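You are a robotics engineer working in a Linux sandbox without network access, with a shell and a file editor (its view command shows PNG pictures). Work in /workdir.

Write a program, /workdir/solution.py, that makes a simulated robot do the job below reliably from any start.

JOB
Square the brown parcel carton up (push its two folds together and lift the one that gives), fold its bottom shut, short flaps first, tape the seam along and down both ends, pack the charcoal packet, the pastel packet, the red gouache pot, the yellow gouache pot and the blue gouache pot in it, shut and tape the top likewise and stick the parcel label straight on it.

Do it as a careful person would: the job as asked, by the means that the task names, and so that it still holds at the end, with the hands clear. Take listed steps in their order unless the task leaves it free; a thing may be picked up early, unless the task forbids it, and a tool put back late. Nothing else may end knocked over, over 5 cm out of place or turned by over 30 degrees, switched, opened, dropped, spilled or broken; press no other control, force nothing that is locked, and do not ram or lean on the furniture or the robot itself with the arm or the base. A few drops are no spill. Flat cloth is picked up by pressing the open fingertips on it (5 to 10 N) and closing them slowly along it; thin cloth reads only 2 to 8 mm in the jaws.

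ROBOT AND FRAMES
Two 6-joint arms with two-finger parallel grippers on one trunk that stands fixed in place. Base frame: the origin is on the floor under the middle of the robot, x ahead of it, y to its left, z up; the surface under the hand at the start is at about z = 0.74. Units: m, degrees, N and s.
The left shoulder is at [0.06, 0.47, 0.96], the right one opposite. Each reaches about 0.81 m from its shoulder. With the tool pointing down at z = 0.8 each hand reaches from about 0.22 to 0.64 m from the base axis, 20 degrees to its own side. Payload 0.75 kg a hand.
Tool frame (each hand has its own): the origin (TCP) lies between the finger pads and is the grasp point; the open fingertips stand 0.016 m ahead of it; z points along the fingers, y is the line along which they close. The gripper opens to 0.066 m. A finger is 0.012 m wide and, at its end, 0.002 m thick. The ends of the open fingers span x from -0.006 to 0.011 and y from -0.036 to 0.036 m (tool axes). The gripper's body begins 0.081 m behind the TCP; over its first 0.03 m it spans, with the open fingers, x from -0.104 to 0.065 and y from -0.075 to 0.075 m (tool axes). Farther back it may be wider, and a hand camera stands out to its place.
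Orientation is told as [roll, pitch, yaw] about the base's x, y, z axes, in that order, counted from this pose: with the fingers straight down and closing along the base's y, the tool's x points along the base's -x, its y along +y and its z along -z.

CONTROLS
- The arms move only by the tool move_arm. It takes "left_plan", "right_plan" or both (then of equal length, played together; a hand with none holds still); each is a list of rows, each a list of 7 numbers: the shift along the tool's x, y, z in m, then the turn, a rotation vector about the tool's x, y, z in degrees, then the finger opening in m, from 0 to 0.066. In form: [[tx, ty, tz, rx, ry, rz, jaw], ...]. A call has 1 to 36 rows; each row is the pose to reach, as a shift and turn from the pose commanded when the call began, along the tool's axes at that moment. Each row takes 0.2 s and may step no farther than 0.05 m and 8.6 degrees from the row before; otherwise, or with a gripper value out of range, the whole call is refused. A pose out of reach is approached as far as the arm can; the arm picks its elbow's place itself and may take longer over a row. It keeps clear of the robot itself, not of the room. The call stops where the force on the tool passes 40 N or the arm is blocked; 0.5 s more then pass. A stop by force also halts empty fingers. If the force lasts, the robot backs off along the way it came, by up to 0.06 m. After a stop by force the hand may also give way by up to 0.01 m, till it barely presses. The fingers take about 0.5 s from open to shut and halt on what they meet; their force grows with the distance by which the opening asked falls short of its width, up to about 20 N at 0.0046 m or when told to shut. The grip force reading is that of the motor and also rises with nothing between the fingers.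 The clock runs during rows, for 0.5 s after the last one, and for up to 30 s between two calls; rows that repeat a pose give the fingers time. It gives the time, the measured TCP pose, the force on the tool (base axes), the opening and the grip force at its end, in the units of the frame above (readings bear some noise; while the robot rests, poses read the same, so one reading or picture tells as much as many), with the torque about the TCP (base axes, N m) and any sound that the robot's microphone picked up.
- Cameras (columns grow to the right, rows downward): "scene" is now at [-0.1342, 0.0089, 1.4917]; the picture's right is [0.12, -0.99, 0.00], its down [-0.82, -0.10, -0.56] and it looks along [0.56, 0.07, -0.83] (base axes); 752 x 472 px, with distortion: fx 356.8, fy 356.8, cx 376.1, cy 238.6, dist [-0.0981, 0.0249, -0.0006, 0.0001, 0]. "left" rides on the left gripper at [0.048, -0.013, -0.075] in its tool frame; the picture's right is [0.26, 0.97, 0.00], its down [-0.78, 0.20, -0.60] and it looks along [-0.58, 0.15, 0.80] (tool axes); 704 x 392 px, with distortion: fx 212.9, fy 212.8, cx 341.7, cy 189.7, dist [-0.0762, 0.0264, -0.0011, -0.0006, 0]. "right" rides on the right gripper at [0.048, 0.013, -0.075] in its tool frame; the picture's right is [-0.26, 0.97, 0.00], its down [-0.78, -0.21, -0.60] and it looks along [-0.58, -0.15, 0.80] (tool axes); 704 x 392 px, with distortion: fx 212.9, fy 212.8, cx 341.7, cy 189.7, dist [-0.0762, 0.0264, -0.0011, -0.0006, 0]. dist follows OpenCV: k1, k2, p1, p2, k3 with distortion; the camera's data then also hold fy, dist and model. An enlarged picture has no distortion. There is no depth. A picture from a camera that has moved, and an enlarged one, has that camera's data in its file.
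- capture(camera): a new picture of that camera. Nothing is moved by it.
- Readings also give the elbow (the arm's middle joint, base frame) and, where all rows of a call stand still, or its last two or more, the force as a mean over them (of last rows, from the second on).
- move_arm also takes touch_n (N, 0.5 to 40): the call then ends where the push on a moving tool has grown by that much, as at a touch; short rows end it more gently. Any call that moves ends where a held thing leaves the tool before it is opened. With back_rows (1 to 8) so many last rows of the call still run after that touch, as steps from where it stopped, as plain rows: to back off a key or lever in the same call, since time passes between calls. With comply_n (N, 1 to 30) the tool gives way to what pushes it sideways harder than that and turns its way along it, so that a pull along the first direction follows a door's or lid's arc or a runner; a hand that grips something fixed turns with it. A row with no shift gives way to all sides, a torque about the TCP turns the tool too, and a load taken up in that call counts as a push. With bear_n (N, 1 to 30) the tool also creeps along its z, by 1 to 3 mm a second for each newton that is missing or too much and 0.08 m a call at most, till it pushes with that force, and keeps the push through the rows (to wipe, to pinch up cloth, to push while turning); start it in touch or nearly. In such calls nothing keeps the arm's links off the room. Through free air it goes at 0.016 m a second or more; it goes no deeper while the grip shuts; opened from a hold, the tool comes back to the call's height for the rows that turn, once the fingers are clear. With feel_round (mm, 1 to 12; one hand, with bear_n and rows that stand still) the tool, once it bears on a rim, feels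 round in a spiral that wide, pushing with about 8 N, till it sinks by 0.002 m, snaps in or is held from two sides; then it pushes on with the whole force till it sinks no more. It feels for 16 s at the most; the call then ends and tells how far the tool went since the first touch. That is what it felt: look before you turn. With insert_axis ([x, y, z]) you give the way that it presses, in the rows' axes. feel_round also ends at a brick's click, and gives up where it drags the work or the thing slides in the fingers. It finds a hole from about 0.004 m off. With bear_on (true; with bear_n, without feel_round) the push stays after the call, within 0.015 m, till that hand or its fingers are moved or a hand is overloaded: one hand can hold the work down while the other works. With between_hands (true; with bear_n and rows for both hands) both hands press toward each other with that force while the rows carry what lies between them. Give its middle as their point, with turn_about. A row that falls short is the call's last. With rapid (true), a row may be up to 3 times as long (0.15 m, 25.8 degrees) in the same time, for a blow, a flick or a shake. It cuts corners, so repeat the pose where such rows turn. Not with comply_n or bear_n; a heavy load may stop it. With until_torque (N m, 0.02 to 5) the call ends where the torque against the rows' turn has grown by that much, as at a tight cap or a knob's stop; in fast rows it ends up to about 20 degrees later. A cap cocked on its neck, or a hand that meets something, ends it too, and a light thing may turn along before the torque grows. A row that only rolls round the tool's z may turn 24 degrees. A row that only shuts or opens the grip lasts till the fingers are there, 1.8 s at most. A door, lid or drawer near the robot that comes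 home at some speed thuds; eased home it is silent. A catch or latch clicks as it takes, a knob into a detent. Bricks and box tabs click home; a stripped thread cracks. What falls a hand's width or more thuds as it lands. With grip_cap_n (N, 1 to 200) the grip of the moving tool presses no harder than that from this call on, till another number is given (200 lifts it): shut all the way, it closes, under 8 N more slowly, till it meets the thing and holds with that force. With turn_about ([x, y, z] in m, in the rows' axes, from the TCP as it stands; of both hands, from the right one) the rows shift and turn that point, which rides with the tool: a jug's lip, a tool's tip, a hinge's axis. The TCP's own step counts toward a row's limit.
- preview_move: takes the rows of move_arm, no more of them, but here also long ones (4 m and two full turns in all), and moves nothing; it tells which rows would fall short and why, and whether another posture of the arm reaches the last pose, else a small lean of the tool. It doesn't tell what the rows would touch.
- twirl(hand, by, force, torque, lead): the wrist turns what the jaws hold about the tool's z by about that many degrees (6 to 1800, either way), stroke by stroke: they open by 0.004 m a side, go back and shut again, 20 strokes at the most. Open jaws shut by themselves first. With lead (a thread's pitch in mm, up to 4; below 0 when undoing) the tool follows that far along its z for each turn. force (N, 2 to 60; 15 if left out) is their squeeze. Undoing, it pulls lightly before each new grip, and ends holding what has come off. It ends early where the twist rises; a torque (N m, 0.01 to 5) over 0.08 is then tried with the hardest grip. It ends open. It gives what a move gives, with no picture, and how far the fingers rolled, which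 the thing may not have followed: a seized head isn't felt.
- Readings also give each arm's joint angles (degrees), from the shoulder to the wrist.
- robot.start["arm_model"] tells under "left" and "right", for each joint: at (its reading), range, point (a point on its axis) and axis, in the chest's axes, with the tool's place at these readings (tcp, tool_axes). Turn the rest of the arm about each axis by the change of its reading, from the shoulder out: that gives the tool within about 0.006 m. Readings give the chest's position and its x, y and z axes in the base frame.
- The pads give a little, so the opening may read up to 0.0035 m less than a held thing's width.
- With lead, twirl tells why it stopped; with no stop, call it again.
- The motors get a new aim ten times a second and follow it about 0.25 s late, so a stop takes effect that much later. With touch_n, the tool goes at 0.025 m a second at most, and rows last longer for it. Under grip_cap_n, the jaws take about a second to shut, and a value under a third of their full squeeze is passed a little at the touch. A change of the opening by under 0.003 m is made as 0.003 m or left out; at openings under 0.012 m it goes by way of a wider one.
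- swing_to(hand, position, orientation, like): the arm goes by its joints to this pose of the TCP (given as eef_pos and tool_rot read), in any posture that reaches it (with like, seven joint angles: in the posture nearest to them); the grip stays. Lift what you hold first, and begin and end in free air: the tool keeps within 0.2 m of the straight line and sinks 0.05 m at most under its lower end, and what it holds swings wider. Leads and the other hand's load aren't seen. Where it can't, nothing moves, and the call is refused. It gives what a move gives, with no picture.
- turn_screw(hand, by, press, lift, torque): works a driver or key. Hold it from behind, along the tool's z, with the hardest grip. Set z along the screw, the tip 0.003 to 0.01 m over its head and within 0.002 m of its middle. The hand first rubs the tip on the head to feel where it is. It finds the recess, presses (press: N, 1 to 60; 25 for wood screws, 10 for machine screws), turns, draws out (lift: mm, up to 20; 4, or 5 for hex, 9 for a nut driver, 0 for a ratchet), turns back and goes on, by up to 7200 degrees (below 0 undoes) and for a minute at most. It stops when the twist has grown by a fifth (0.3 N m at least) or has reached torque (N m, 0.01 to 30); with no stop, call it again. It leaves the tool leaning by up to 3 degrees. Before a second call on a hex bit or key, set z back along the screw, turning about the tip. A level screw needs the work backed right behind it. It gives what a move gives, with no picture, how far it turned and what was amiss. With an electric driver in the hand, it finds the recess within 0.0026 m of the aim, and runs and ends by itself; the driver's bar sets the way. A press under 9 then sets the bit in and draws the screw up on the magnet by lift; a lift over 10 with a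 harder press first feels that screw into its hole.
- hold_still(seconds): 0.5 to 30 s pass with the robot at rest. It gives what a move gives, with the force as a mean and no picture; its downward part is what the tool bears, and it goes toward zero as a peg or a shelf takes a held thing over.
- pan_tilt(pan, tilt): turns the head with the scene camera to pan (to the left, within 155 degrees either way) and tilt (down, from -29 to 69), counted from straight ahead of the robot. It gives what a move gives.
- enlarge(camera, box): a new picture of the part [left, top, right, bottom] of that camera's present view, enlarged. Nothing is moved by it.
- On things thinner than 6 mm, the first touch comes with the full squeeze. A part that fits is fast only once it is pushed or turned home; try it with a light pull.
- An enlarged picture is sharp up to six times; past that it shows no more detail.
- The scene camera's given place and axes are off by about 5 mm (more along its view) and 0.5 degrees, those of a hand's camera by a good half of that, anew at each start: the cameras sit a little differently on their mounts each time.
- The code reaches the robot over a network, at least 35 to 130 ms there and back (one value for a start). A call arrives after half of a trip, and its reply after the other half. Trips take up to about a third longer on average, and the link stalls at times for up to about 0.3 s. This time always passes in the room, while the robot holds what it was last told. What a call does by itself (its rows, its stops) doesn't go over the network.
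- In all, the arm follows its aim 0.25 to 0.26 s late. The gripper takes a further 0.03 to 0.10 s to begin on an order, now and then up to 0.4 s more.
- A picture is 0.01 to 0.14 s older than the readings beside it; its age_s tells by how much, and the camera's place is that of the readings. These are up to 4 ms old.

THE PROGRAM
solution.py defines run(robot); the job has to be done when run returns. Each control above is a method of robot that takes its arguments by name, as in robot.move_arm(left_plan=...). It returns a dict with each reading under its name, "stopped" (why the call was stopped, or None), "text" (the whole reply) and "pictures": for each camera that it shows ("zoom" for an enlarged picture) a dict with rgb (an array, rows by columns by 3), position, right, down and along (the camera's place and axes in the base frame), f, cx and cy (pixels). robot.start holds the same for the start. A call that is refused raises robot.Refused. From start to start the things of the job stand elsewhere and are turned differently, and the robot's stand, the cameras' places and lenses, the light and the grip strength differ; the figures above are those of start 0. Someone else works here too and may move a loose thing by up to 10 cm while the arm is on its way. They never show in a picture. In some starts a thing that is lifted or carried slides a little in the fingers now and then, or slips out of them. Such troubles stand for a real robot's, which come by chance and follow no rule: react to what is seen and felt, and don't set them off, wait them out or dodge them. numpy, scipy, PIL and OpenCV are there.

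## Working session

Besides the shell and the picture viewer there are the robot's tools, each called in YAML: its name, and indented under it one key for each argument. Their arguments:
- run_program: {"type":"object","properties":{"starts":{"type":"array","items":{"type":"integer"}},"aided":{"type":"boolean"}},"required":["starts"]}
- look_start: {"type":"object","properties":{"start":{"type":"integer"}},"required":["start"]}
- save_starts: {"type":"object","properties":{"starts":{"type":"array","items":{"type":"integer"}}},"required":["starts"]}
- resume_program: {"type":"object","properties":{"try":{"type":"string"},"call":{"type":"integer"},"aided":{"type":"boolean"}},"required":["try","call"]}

Start 0 reads:
t: 0.0
left_eef_pos: [0.3364, 0.4635, 1.0203]
left_tool_rot: [0.1, 0.6, -0.1]
left_wrist_force: [-0.3, -0.3, 0.6]
left_wrist_torque: [0.0, 0.05, 0.0]
left_grip_width: 0.0659
left_grip_force: 0.1
left_joint angles: [1.4, -14.6, 0.0, 113.3, -0.1, 81.9, 1.3]
left_elbow: [0.0419, 0.4701, 1.265]
right_eef_pos: [0.3535, -0.0039, 0.9593]
right_tool_rot: [-0.7, 0.4, 0.1]
right_wrist_force: [0.8, -0.2, -0.3]
right_wrist_torque: [0.03, 0.02, -0.03]
right_grip_width: 0.0659
right_grip_force: 0.1
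right_joint angles: [57.8, 45.4, 0.0, 38.6, 0.0, 96.8, 57.7]
right_elbow: [0.196, -0.254, 1.1281]
chest position: [0.0002, 0.0001, 0.9598]
chest axes: [[1.0, -0.0004, 0.0], [0.0004, 1.0, 0.0], [0.0, 0.0, 1.0]]
head pan, tilt: [6.9, 55.8]
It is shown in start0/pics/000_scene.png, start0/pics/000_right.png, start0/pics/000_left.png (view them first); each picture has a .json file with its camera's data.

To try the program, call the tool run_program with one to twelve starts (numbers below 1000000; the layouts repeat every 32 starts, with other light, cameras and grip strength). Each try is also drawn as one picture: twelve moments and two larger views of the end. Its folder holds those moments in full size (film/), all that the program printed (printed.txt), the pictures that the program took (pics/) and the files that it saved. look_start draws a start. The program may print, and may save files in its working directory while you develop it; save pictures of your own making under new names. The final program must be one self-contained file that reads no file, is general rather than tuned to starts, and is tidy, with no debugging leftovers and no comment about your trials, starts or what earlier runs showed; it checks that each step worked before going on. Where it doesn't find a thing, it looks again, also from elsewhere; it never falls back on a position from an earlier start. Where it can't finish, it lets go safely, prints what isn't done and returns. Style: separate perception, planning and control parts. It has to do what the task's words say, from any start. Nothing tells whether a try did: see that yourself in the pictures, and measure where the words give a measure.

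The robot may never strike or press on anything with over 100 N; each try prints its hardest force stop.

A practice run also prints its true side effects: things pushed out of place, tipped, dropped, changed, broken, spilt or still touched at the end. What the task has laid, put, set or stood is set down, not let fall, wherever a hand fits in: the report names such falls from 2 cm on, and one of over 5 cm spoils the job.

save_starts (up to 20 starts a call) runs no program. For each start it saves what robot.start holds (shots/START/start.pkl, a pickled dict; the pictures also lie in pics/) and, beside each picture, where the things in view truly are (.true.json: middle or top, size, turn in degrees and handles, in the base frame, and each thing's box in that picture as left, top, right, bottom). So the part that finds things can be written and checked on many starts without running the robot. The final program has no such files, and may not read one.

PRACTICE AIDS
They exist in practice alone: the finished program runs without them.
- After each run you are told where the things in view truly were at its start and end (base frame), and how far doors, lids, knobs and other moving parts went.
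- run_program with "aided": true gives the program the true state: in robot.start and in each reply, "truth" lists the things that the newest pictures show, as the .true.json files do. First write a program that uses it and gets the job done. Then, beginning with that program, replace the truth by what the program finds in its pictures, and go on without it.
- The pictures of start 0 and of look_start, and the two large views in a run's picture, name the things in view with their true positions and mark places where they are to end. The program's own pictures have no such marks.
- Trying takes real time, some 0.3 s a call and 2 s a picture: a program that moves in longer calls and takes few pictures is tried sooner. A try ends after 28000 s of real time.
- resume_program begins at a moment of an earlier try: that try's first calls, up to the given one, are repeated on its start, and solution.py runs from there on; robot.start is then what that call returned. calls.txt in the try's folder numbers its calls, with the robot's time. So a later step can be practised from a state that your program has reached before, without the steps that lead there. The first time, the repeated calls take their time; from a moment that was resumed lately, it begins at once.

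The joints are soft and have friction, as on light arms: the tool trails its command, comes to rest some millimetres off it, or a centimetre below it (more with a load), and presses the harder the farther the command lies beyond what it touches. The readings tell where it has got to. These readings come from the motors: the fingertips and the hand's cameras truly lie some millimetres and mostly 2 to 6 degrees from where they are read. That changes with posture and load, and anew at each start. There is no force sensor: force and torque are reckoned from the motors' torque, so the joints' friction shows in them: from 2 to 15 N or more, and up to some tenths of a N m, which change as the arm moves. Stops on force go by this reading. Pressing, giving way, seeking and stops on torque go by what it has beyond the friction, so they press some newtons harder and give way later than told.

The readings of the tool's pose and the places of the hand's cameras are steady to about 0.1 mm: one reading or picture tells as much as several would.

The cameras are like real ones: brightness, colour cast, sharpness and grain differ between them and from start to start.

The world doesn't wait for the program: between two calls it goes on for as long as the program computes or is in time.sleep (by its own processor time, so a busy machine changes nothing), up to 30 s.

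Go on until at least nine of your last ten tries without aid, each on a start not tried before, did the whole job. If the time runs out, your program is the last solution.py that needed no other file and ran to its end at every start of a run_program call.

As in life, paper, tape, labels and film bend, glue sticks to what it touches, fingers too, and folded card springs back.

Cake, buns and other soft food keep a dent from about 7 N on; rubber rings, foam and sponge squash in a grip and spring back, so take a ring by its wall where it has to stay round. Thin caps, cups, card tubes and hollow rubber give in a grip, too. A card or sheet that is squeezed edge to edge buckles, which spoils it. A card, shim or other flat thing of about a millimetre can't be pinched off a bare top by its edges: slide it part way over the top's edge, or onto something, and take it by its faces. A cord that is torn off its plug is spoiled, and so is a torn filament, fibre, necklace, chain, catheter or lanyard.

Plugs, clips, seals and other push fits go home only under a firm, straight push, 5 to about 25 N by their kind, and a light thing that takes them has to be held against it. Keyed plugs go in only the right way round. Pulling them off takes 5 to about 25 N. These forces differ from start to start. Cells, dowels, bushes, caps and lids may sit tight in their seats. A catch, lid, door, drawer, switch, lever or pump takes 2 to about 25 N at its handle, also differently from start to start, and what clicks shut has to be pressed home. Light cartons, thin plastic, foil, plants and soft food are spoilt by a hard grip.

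```bash
cd /workdir; ls -laR . | head -50; cat start0/pics/*.json; nproc; free -g; python3 -c "import numpy, scipy, cv2, PIL; print(numpy.__version__, scipy.__version__, cv2.__version__, PIL.__version__)"
```

```text
.:
total 16
drwxr-xr-x  4 agent agent 4096 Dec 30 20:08 .
drwxr-xr-x 22 root  root  4096 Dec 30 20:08 ..
drwxr-xr-x  2 agent agent 4096 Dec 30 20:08 pics
drwxr-xr-x  3 agent agent 4096 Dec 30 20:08 start0

./pics:
total 8
drwxr-xr-x 2 agent agent 4096 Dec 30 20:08 .
drwxr-xr-x 4 agent agent 4096 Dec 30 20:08 ..

./start0:
total 12
drwxr-xr-x 3 agent agent 4096 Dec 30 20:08 .
drwxr-xr-x 4 agent agent 4096 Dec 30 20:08 ..
drwxr-xr-x 2 agent agent 4096 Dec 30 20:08 pics

./start0/pics:
total 1324
drwxr-xr-x 2 agent agent   4096 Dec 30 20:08 .
drwxr-xr-x 3 agent agent   4096 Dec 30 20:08 ..
-rw-r--r-- 1 agent agent    276 Jan  1  1970 000_left.json
-rw-r--r-- 1 agent agent 390572 Jan  1  1970 000_left.png
-rw-r--r-- 1 agent agent    278 Jan  1  1970 000_right.json
-rw-r--r-- 1 agent agent 391072 Jan  1  1970 000_right.png
-rw-r--r-- 1 agent agent    278 Jan  1  1970 000_scene.json
-rw-r--r-- 1 agent agent 547181 Jan  1  1970 000_scene.png
{"position": [0.2885, 0.45, 1.0944], "right": [-0.2542, 0.9671, 0.0034], "down": [0.7817, 0.2033, 0.5896], "along": [0.5696, 0.1525, -0.8077], "f": 212.9, "cx": 341.7, "cy": 189.7, "fy": 212.8, "dist": [-0.0762, 0.0264, -0.0011, -0.0006, 0], "model": "radial", "age_s": 0.027}{"position": [0.3059, 0.0096, 1.0341], "right": [0.2545, 0.9669, -0.0147], "down": [0.7798, -0.1962, 0.5946], "along": [0.572, -0.1628, -0.804], "f": 212.9, "cx": 341.7, "cy": 189.7, "fy": 212.8, "dist": [-0.0762, 0.0264, -0.0011, -0.0006, 0], "model": "radial", "age_s": 0.029}{"position": [-0.1342, 0.0089, 1.4917], "right": [0.1201, -0.9928, 0.0], "down":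 [-0.8208, -0.0993, -0.5626], "along": [0.5585, 0.0676, -0.8267], "f": 356.8, "cx": 376.1, "cy": 238.6, "fy": 356.8, "dist": [-0.0981, 0.0249, -0.0006, 0.0001, 0], "model": "radial", "age_s": 0.045}2
               total        used        free      shared  buff/cache   available
Mem:               3           0           3           0           0           3
Swap:              0           0           0
2.3.5 1.16.1 4.12.0 12.3.0
```

View /workdir/start0/pics/000_scene.png

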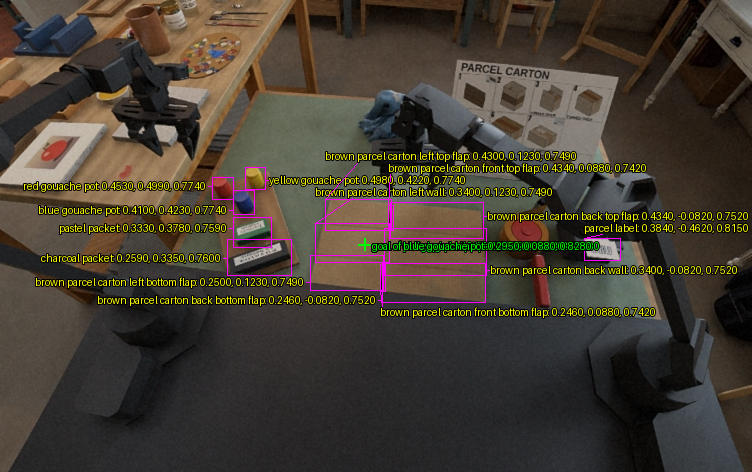

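View /workdir/start0/pics/000_right.png

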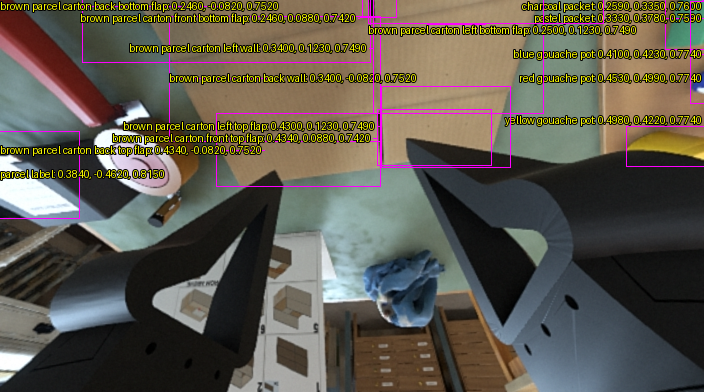

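View /workdir/start0/pics/000_left.png

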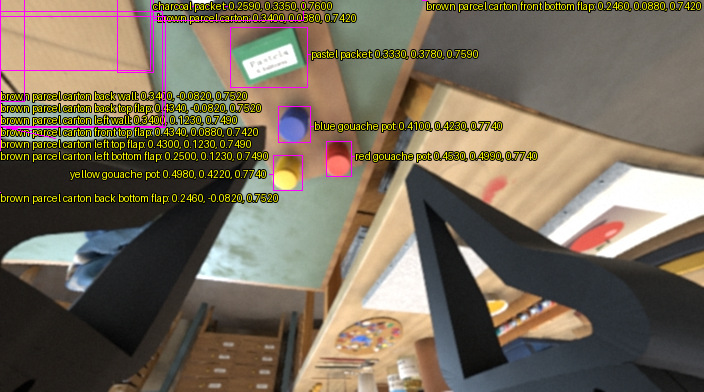

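save_starts:
  starts: [0,1,2,3,4,5,6,7,8,9,10,11,12,13,14,15]

```text
shots/0: start.pkl, pics/000_scene.true.json, pics/000_right.true.json, pics/000_left.true.json
shots/1: start.pkl, pics/000_scene.true.json, pics/000_right.true.json, pics/000_left.true.json
shots/2: start.pkl, pics/000_scene.true.json, pics/000_right.true.json, pics/000_left.true.json
shots/3: start.pkl, pics/000_scene.true.json, pics/000_right.true.json, pics/000_left.true.json
shots/4: start.pkl, pics/000_scene.true.json, pics/000_right.true.json, pics/000_left.true.json
shots/5: start.pkl, pics/000_scene.true.json, pics/000_right.true.json, pics/000_left.true.json
shots/6: start.pkl, pics/000_scene.true.json, pics/000_right.true.json, pics/000_left.true.json
shots/7: start.pkl, pics/000_scene.true.json, pics/000_right.true.json, pics/000_left.true.json
shots/8: start.pkl, pics/000_scene.true.json, pics/000_right.true.json, pics/000_left.true.json
shots/9: start.pkl, pics/000_scene.true.json, pics/000_right.true.json, pics/000_left.true.json
shots/10: start.pkl, pics/000_scene.true.json, pics/000_right.true.json, pics/000_left.true.json
shots/11: start.pkl, pics/000_scene.true.json, pics/000_right.true.json, pics/000_left.true.json
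shots/12: start.pkl, pics/000_scene.true.json, pics/000_right.true.json, pics/000_left.true.json
shots/13: start.pkl, pics/000_scene.true.json, pics/000_right.true.json, pics/000_left.true.json
shots/14: start.pkl, pics/000_scene.true.json, pics/000_right.true.json, pics/000_left.true.json
shots/15: start.pkl, pics/000_scene.true.json, pics/000_right.true.json, pics/000_left.true.json
```

look_start:
  start: 1

```text
t: 0.0
left_eef_pos: [0.4219, 0.4107, 1.0711]
left_tool_rot: [0.2, 0.6, -0.1]
left_wrist_force: [-0.8, -0.2, -0.2]
left_wrist_torque: [0.01, 0.02, -0.03]
left_grip_width: 0.0661
left_grip_force: 0.1
left_joint angles: [9.3, 1.8, 0.0, 85.7, -0.1, 93.2, 9.2]
left_elbow: [0.128, 0.459, 1.258]
right_eef_pos: [0.3534, -0.0034, 0.9588]
right_tool_rot: [-0.8, 0.5, 0.0]
right_wrist_force: [0.8, -0.4, -0.5]
right_wrist_torque: [0.02, 0.03, -0.01]
right_grip_width: 0.0661
right_grip_force: 0.0
right_joint angles: [57.9, 45.7, 0.0, 38.4, 0.0, 96.9, 57.8]
right_elbow: [0.196, -0.2531, 1.1269]
chest position: [0.0001, -0.0001, 0.96]
chest axes: [[1.0, -0.0004, 0.0], [0.0004, 1.0, 0.0], [0.0, 0.0, 1.0]]
head pan, tilt: [-3.6, 48.0]
pictures: runs/002_start1/pics/000_scene.png, runs/002_start1/pics/000_right.png, runs/002_start1/pics/000_left.png
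```

```bash
cd /workdir; ls -R shots/0; for c in scene right left; do python3 -c "
import json
d=json.load(open('shots/0/pics/000_$c.true.json'))
print(json.dumps(d,indent=None)[:9000])
"; done; python3 -c "
import pickle
d=pickle.load(open('shots/0/start.pkl','rb'))
for k,v in d.items():
    if k=='pictures':
        for c,p in v.items(): print(c,{a:(b if a!='rgb' else b.shape) for a,b in p.items()})
    else: print(k,':',v)
"
```

```text
shots/0:
pics
start.pkl

shots/0/pics:
000_left.json
000_left.png
000_left.true.json
000_right.json
000_right.png
000_right.true.json
000_scene.json
000_scene.png
000_scene.true.json
{"time_s": 0.0, "things": [{"name": "brown parcel carton", "centre": [0.34, 0.088, 0.742], "size": [0.24, 0.101, 0.004], "yaw": -90.0, "tilt": 0, "foot_top_z": [0.74, 0.743]}, {"name": "charcoal packet", "centre": [0.259, 0.335, 0.76], "size": [0.14, 0.045, 0.024], "yaw": 120.0, "tilt": 0, "foot_top_z": [0.748, 0.772], "box": [227, 239, 291, 275]}, {"name": "brown parcel carton inside", "top": [0.295, 0.088, 0.828], "size": [0.228, 0.158], "yaw": -90.0}, {"name": "pastel packet", "centre": [0.333, 0.378, 0.759], "size": [0.085, 0.045, 0.022], "yaw": 120.0, "tilt": 0, "foot_top_z": [0.748, 0.77], "box": [233, 217, 271, 247]}, {"name": "red gouache pot", "centre": [0.453, 0.499, 0.774], "size": [0.042, 0.042, 0.052], "yaw": 120.0, "tilt": 0, "foot_top_z": [0.748, 0.8], "box": [212, 177, 233, 199]}, {"name": "yellow gouache pot", "centre": [0.498, 0.422, 0.774], "size": [0.042, 0.042, 0.052], "yaw": 120.0, "tilt": 0, "foot_top_z": [0.748, 0.8], "box": [245, 167, 265, 189]}, {"name": "blue gouache pot", "centre": [0.41, 0.423, 0.774], "size": [0.042, 0.042, 0.052], "yaw": 120.0, "tilt": 0, "foot_top_z": [0.748, 0.8], "box": [233, 190, 254, 214]}, {"name": "parcel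 label", "centre": [0.384, -0.462, 0.815], "size": [0.076, 0.114, 0.0], "yaw": -90.0, "tilt": 0, "foot_top_z": [0.814, 0.816], "box": [584, 238, 620, 260]}, {"name": "brown parcel carton back wall", "centre": [0.34, -0.082, 0.752], "moves": "turns", "axis": [-1.0, 0.0, 0.0], "pivot": [0.34, -0.202, 0.75], "now": 178.0, "shut_open": [90.0, 0.0], "box": [384, 228, 486, 275]}, {"name": "brown parcel carton back top flap", "centre": [0.434, -0.082, 0.752], "handles": [[0.469, -0.082, 0.752]], "moves": "turns", "axis": [0.0, 1.0, 0.0], "pivot": [0.391, -0.082, 0.752], "now": 0.0, "shut_open": [90.0, 0.0], "box": [390, 202, 483, 238]}, {"name": "brown parcel carton left wall", "centre": [0.34, 0.123, 0.749], "moves": "turns", "axis": [-1.0, 0.0, 0.0], "pivot": [0.34, 0.038, 0.75], "now": 2.0, "shut_open": [90.0, 0.0], "box": [315, 223, 389, 262]}, {"name": "brown parcel carton back bottom flap", "centre": [0.246, -0.082, 0.752], "handles": [[0.211, -0.121, 0.752]], "moves": "turns", "axis": [0.0, -1.0, 0.0], "pivot": [0.289, -0.082, 0.752], "now": 0.0, "shut_open": [90.0, 0.0], "box": [382, 263, 485, 302]}, {"name": "brown parcel carton front top flap", "centre": [0.434, 0.088, 0.742], "handles": [[0.469, 0.088, 0.742]], "moves": "turns", "axis": [0.0, -1.0, 0.0], "pivot": [0.391, 0.088, 0.742], "now": 0.0, "shut_open": [90.0, 0.0], "box": [388, 205, 393, 230]}, {"name": "brown parcel carton left top flap", "centre": [0.43, 0.123, 0.749], "handles": [[0.465, 0.123, 0.749]], "moves": "turns", "axis": [0.0, 1.0, -0.03], "pivot": [0.387, 0.123, 0.749], "now": 0.0, "shut_open": [90.0, 0.0], "box": [325, 199, 391, 230]}, {"name": "brown parcel carton front bottom flap", "centre": [0.246, 0.088, 0.742], "handles": [[0.211, 0.127, 0.742]], "moves": "turns", "axis": [0.0, 1.0, 0.0], "pivot":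 [0.289, 0.088, 0.742], "now": 0.0, "shut_open": [90.0, 0.0], "box": [380, 264, 385, 291]}, {"name": "brown parcel carton left bottom flap", "centre": [0.25, 0.123, 0.749], "handles": [[0.215, 0.096, 0.75]], "moves": "turns", "axis": [0.0, -1.0, 0.03], "pivot": [0.293, 0.123, 0.749], "now": 0.0, "shut_open": [90.0, 0.0], "box": [310, 255, 383, 290]}]}
{"time_s": 0.0, "things": [{"name": "brown parcel carton", "centre": [0.34, 0.088, 0.742], "size": [0.24, 0.101, 0.004], "yaw": -90.0, "tilt": 0, "foot_top_z": [0.74, 0.743]}, {"name": "charcoal packet", "centre": [0.259, 0.335, 0.76], "size": [0.14, 0.045, 0.024], "yaw": 120.0, "tilt": 0, "foot_top_z": [0.748, 0.772], "box": [632, -484, 1387, -12]}, {"name": "brown parcel carton inside", "top": [0.295, 0.088, 0.828], "size": [0.228, 0.158], "yaw": -90.0}, {"name": "pastel packet", "centre": [0.333, 0.378, 0.759], "size": [0.085, 0.045, 0.022], "yaw": 120.0, "tilt": 0, "foot_top_z": [0.748, 0.77], "box": [665, -354, 1351, 49]}, {"name": "red gouache pot", "centre": [0.453, 0.499, 0.774], "size": [0.042, 0.042, 0.052], "yaw": 120.0, "tilt": 0, "foot_top_z": [0.748, 0.8], "box": [754, 27, 1150, 127]}, {"name": "yellow gouache pot", "centre": [0.498, 0.422, 0.774], "size": [0.042, 0.042, 0.052], "yaw": 120.0, "tilt": 0, "foot_top_z": [0.748, 0.8], "box": [626, 126, 745, 166]}, {"name": "blue gouache pot", "centre": [0.41, 0.423, 0.774], "size": [0.042, 0.042, 0.052], "yaw": 120.0, "tilt": 0, "foot_top_z": [0.748, 0.8], "box": [690, 1, 994, 103]}, {"name": "parcel label", "centre": [0.384, -0.462, 0.815], "size": [0.076, 0.114, 0.0], "yaw": -90.0, "tilt": 0, "foot_top_z": [0.814, 0.816], "box": [-128, 131, 79, 218]}, {"name": "brown parcel carton back wall", "centre": [0.34, -0.082, 0.752], "moves": "turns", "axis": [-1.0, 0.0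, 0.0], "pivot": [0.34, -0.202, 0.75], "now": 178.0, "shut_open": [90.0, 0.0], "box": [169, 16, 380, 141]}, {"name": "brown parcel carton back top flap", "centre": [0.434, -0.082, 0.752], "handles": [[0.469, -0.082, 0.752]], "moves": "turns", "axis": [0.0, 1.0, 0.0], "pivot": [0.391, -0.082, 0.752], "now": 0.0, "shut_open": [90.0, 0.0], "box": [216, 113, 380, 186]}, {"name": "brown parcel carton left wall", "centre": [0.34, 0.123, 0.749], "moves": "turns", "axis": [-1.0, 0.0, 0.0], "pivot": [0.34, 0.038, 0.75], "now": 2.0, "shut_open": [90.0, 0.0], "box": [373, -14, 543, 113]}, {"name": "brown parcel carton back bottom flap", "centre": [0.246, -0.082, 0.752], "handles": [[0.211, -0.121, 0.752]], "moves": "turns", "axis": [0.0, -1.0, 0.0], "pivot": [0.289, -0.082, 0.752], "now": 0.0, "shut_open": [90.0, 0.0], "box": [82, -156, 370, 62]}, {"name": "brown parcel carton front top flap", "centre": [0.434, 0.088, 0.742], "handles": [[0.469, 0.088, 0.742]], "moves": "turns", "axis": [0.0, -1.0, 0.0], "pivot": [0.391, 0.088, 0.742], "now": 0.0, "shut_open": [90.0, 0.0], "box": [377, 109, 491, 165]}, {"name": "brown parcel carton left top flap", "centre": [0.43, 0.123, 0.749], "handles": [[0.465, 0.123, 0.749]], "moves": "turns", "axis": [0.0, 1.0, -0.03], "pivot": [0.387, 0.123, 0.749], "now": 0.0, "shut_open": [90.0, 0.0], "box": [381, 86, 510, 167]}, {"name": "brown parcel carton front bottom flap", "centre": [0.246, 0.088, 0.742], "handles": [[0.211, 0.127, 0.742]], "moves": "turns", "axis": [0.0, 1.0, 0.0], "pivot": [0.289, 0.088, 0.742], "now": 0.0, "shut_open": [90.0, 0.0], "box": [362, -126, 396, 17]}, {"name": "brown parcel carton left bottom flap", "centre": [0.25, 0.123, 0.749], "handles": [[0.215, 0.096, 0.75]], "moves": "turns", "axis": [0.0, -1.0, 0.03], "pivot": [0.293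, 0.123, 0.749], "now": 0.0, "shut_open": [90.0, 0.0], "box": [368, -160, 603, 23]}]}
{"time_s": 0.0, "things": [{"name": "brown parcel carton", "centre": [0.34, 0.088, 0.742], "size": [0.24, 0.101, 0.004], "yaw": -90.0, "tilt": 0, "foot_top_z": [0.74, 0.743], "box": [117, -34, 153, 72]}, {"name": "charcoal packet", "centre": [0.259, 0.335, 0.76], "size": [0.14, 0.045, 0.024], "yaw": 120.0, "tilt": 0, "foot_top_z": [0.748, 0.772], "box": [153, -102, 303, 20]}, {"name": "brown parcel carton inside", "top": [0.295, 0.088, 0.828], "size": [0.228, 0.158], "yaw": -90.0}, {"name": "pastel packet", "centre": [0.333, 0.378, 0.759], "size": [0.085, 0.045, 0.022], "yaw": 120.0, "tilt": 0, "foot_top_z": [0.748, 0.77], "box": [230, 27, 307, 87]}, {"name": "red gouache pot", "centre": [0.453, 0.499, 0.774], "size": [0.042, 0.042, 0.052], "yaw": 120.0, "tilt": 0, "foot_top_z": [0.748, 0.8], "box": [326, 141, 351, 176]}, {"name": "yellow gouache pot", "centre": [0.498, 0.422, 0.774], "size": [0.042, 0.042, 0.052], "yaw": 120.0, "tilt": 0, "foot_top_z": [0.748, 0.8], "box": [273, 155, 302, 190]}, {"name": "blue gouache pot", "centre": [0.41, 0.423, 0.774], "size": [0.042, 0.042, 0.052], "yaw": 120.0, "tilt": 0, "foot_top_z": [0.748, 0.8], "box": [278, 106, 310, 142]}, {"name": "parcel label", "centre": [0.384, -0.462, 0.815], "size": [0.076, 0.114, 0.0], "yaw": -90.0, "tilt": 0, "foot_top_z": [0.814, 0.816]}, {"name": "brown parcel carton back wall", "centre": [0.34, -0.082, 0.752], "moves": "turns", "axis": [-1.0, 0.0, 0.0], "pivot": [0.34, -0.202, 0.75], "now": 178.0, "shut_open": [90.0, 0.0], "box": [-1319, -732, -48, 16]}, {"name": "brown parcel carton back top flap", "centre": [0.434, -0.082, 0.752], "handles": [[0.469, -0.082, 0.752]], "moves": "turns", "axis": [0.0, 1.0, 0.0], "pivot":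 [0.391, -0.082, 0.752], "now": 0.0, "shut_open": [90.0, 0.0], "box": [-1008, -312, 24, 101]}, {"name": "brown parcel carton left wall", "centre": [0.34, 0.123, 0.749], "moves": "turns", "axis": [-1.0, 0.0, 0.0], "pivot": [0.34, 0.038, 0.75], "now": 2.0, "shut_open": [90.0, 0.0], "box": [-357, -270, 150, 70]}, {"name": "brown parcel carton back bottom flap", "centre": [0.246, -0.082, 0.752], "handles": [[0.211, -0.121, 0.752]], "moves": "turns", "axis": [0.0, -1.0, 0.0], "pivot": [0.289, -0.082, 0.752], "now": 0.0, "shut_open": [90.0, 0.0], "box": [-871, -553, -381, -290]}, {"name": "brown parcel carton front top flap", "centre": [0.434, 0.088, 0.742], "handles": [[0.469, 0.088, 0.742]], "moves": "turns", "axis": [0.0, -1.0, 0.0], "pivot": [0.391, 0.088, 0.742], "now": 0.0, "shut_open": [90.0, 0.0], "box": [-51, 16, 165, 127]}, {"name": "brown parcel carton left top flap", "centre": [0.43, 0.123, 0.749], "handles": [[0.465, 0.123, 0.749]], "moves": "turns", "axis": [0.0, 1.0, -0.03], "pivot": [0.387, 0.123, 0.749], "now": 0.0, "shut_open": [90.0, 0.0], "box": [-52, 11, 162, 126]}, {"name": "brown parcel carton front bottom flap", "centre": [0.246, 0.088, 0.742], "handles": [[0.211, 0.127, 0.742]], "moves": "turns", "axis": [0.0, 1.0, 0.0], "pivot": [0.289, 0.088, 0.742], "now": 0.0, "shut_open": [90.0, 0.0], "box": [-497, -396, 120, -32]}, {"name": "brown parcel carton left bottom flap", "centre": [0.25, 0.123, 0.749], "handles": [[0.215, 0.096, 0.75]], "moves": "turns", "axis": [0.0, -1.0, 0.03], "pivot": [0.293, 0.123, 0.749], "now": 0.0, "shut_open": [90.0, 0.0], "box": [-479, -388, 119, -27]}]}
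stopped : None
text : t: 0.0
left_eef_pos: [0.3364, 0.4635, 1.0203]
left_tool_rot: [0.1, 0.6, -0.1]
left_wrist_force: [-0.3, -0.3, 0.6]
left_wrist_torque: [0.0, 0.05, 0.0]
left_grip_width: 0.0659
left_grip_force: 0.1
left_joint angles: [1.4, -14.6, 0.0, 113.3, -0.1, 81.9, 1.3]
left_elbow: [0.0419, 0.4701, 1.265]
right_eef_pos: [0.3535, -0.0039, 0.9593]
right_tool_rot: [-0.7, 0.4, 0.1]
right_wrist_force: [0.8, -0.2, -0.3]
right_wrist_torque: [0.03, 0.02, -0.03]
right_grip_width: 0.0659
right_grip_force: 0.1
right_joint angles: [57.8, 45.4, 0.0, 38.6, 0.0, 96.8, 57.7]
right_elbow: [0.196, -0.254, 1.1281]
chest position: [0.0002, 0.0001, 0.9598]
chest axes: [[1.0, -0.0004, 0.0], [0.0004, 1.0, 0.0], [0.0, 0.0, 1.0]]
head pan, tilt: [6.9, 55.8]
t : 0.0
left_eef_pos : [0.3364, 0.4635, 1.0203]
left_tool_rot : [0.1, 0.6, -0.1]
left_wrist_force : [-0.3, -0.3, 0.6]
left_wrist_torque : [0.0, 0.05, 0.0]
left_grip_width : 0.0659
left_grip_force : 0.1
left_joint angles : [1.4, -14.6, 0.0, 113.3, -0.1, 81.9, 1.3]
left_elbow : [0.0419, 0.4701, 1.265]
right_eef_pos : [0.3535, -0.0039, 0.9593]
right_tool_rot : [-0.7, 0.4, 0.1]
right_wrist_force : [0.8, -0.2, -0.3]
right_wrist_torque : [0.03, 0.02, -0.03]
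right_grip_width : 0.0659
right_grip_force : 0.1
right_joint angles : [57.8, 45.4, 0.0, 38.6, 0.0, 96.8, 57.7]
right_elbow : [0.196, -0.254, 1.1281]
chest position : [0.0002, 0.0001, 0.9598]
chest axes : [[1.0, -0.0004, 0.0], [0.0004, 1.0, 0.0], [0.0, 0.0, 1.0]]
head pan, tilt : [6.9, 55.8]
scene {'position': array([-0.1342,  0.0089,  1.4917]), 'right': array([ 0.1201, -0.9928,  0.    ]), 'down': array([-0.8208, -0.0993, -0.5626]), 'along': array([ 0.5585,  0.0676, -0.8267]), 'f': 356.8, 'cx': 376.1, 'cy': 238.6, 'fy': 356.8, 'dist': array([-0.0981,  0.0249, -0.0006,  0.0001,  0.    ]), 'model': 'radial', 'age_s': 0.045, 'rgb': (472, 752, 3)}
right {'position': array([0.3059, 0.0096, 1.0341]), 'right': array([ 0.2545,  0.9669, -0.0147]), 'down': array([ 0.7798, -0.1962,  0.5946]), 'along': array([ 0.572 , -0.1628, -0.804 ]), 'f': 212.9, 'cx': 341.7, 'cy': 189.7, 'fy': 212.8, 'dist': array([-0.0762,  0.0264, -0.0011, -0.0006,  0.    ]), 'model': 'radial', 'age_s': 0.029, 'rgb': (392, 704, 3)}
left {'position': array([0.2885, 0.45  , 1.0944]), 'right': array([-0.2542,  0.9671,  0.0034]), 'down': array([0.7817, 0.2033, 0.5896]), 'along': array([ 0.5696,  0.1525, -0.8077]), 'f': 212.9, 'cx': 341.7, 'cy': 189.7, 'fy': 212.8, 'dist': array([-0.0762,  0.0264, -0.0011, -0.0006,  0.    ]), 'model': 'radial', 'age_s': 0.027, 'rgb': (392, 704, 3)}
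arm_model : {'left': {'at': [1.4, -14.64, 0.0, 113.32, -0.1, 81.93, 1.27], 'range': [[-175.0, 175.0], [-104.0, 70.0], [0.0, 0.0], [2.0, 178.0], [-175.0, 175.0], [-105.0, 126.0], [-175.0, 175.0]], 'point': [[0.06, 0.47, -0.048], [0.06, 0.47, 0.0], [0.06, 0.47, 0.0], [0.0418, 0.4704, 0.3053], [0.2394, 0.4656, 0.2751], [0.3383, 0.4632, 0.2601], [0.3372, 0.4634, 0.1553]], 'axis': [[0.0, 0.0, -1.0], [0.0245, 0.9997, 0.0], [0.0, 0.0, 0.0], [0.0245, 0.9997, 0.0], [-0.9883, 0.0242, 0.1508], [0.0248, 0.9997, 0.0018], [0.0105, -0.0021, 0.9999]], 'slides': [False, False, False, False, False, False, False], 'tcp': [0.3363, 0.4636, 0.0603], 'tool_axes': [[-1.0, 0.0017, 0.0097], [0.0018, 1.0, 0.002], [-0.0097, 0.0021, -1.0]]}, 'right': {'at': [57.84, 45.45, 0.0, 38.62, -0.03, 96.78, 57.69], 'range': [[-175.0, 175.0], [-104.0, 70.0], [0.0, 0.0], [2.0, 178.0], [-175.0, 175.0], [-105.0, 126.0], [-175.0, 175.0]], 'point': [[0.06, -0.47, -0.0481], [0.06, -0.47, 0.0], [0.06, -0.47, 0.0], [0.196, -0.2537, 0.168], [0.3019, -0.0853, 0.1887], [0.3549, -0.0011, 0.1991], [0.3541, -0.0024, 0.0943]], 'axis': [[0.0, 0.0, 1.0], [-0.8465, 0.5323, 0.0], [0.0, 0.0, 0.0], [-0.8465, 0.5323, 0.0], [0.5295, 0.842, 0.1034], [-0.8465, 0.5324, -0.0006], [-0.0074, -0.0129, -0.9999]], 'slides': [False, False, False, False, False, False, False], 'tcp': [0.3535, -0.0036, -0.0007], 'tool_axes': [[-1.0, -0.0017, 0.0067], [-0.0018, 0.9999, -0.0129], [-0.0066, -0.0129, -0.9999]]}}
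```

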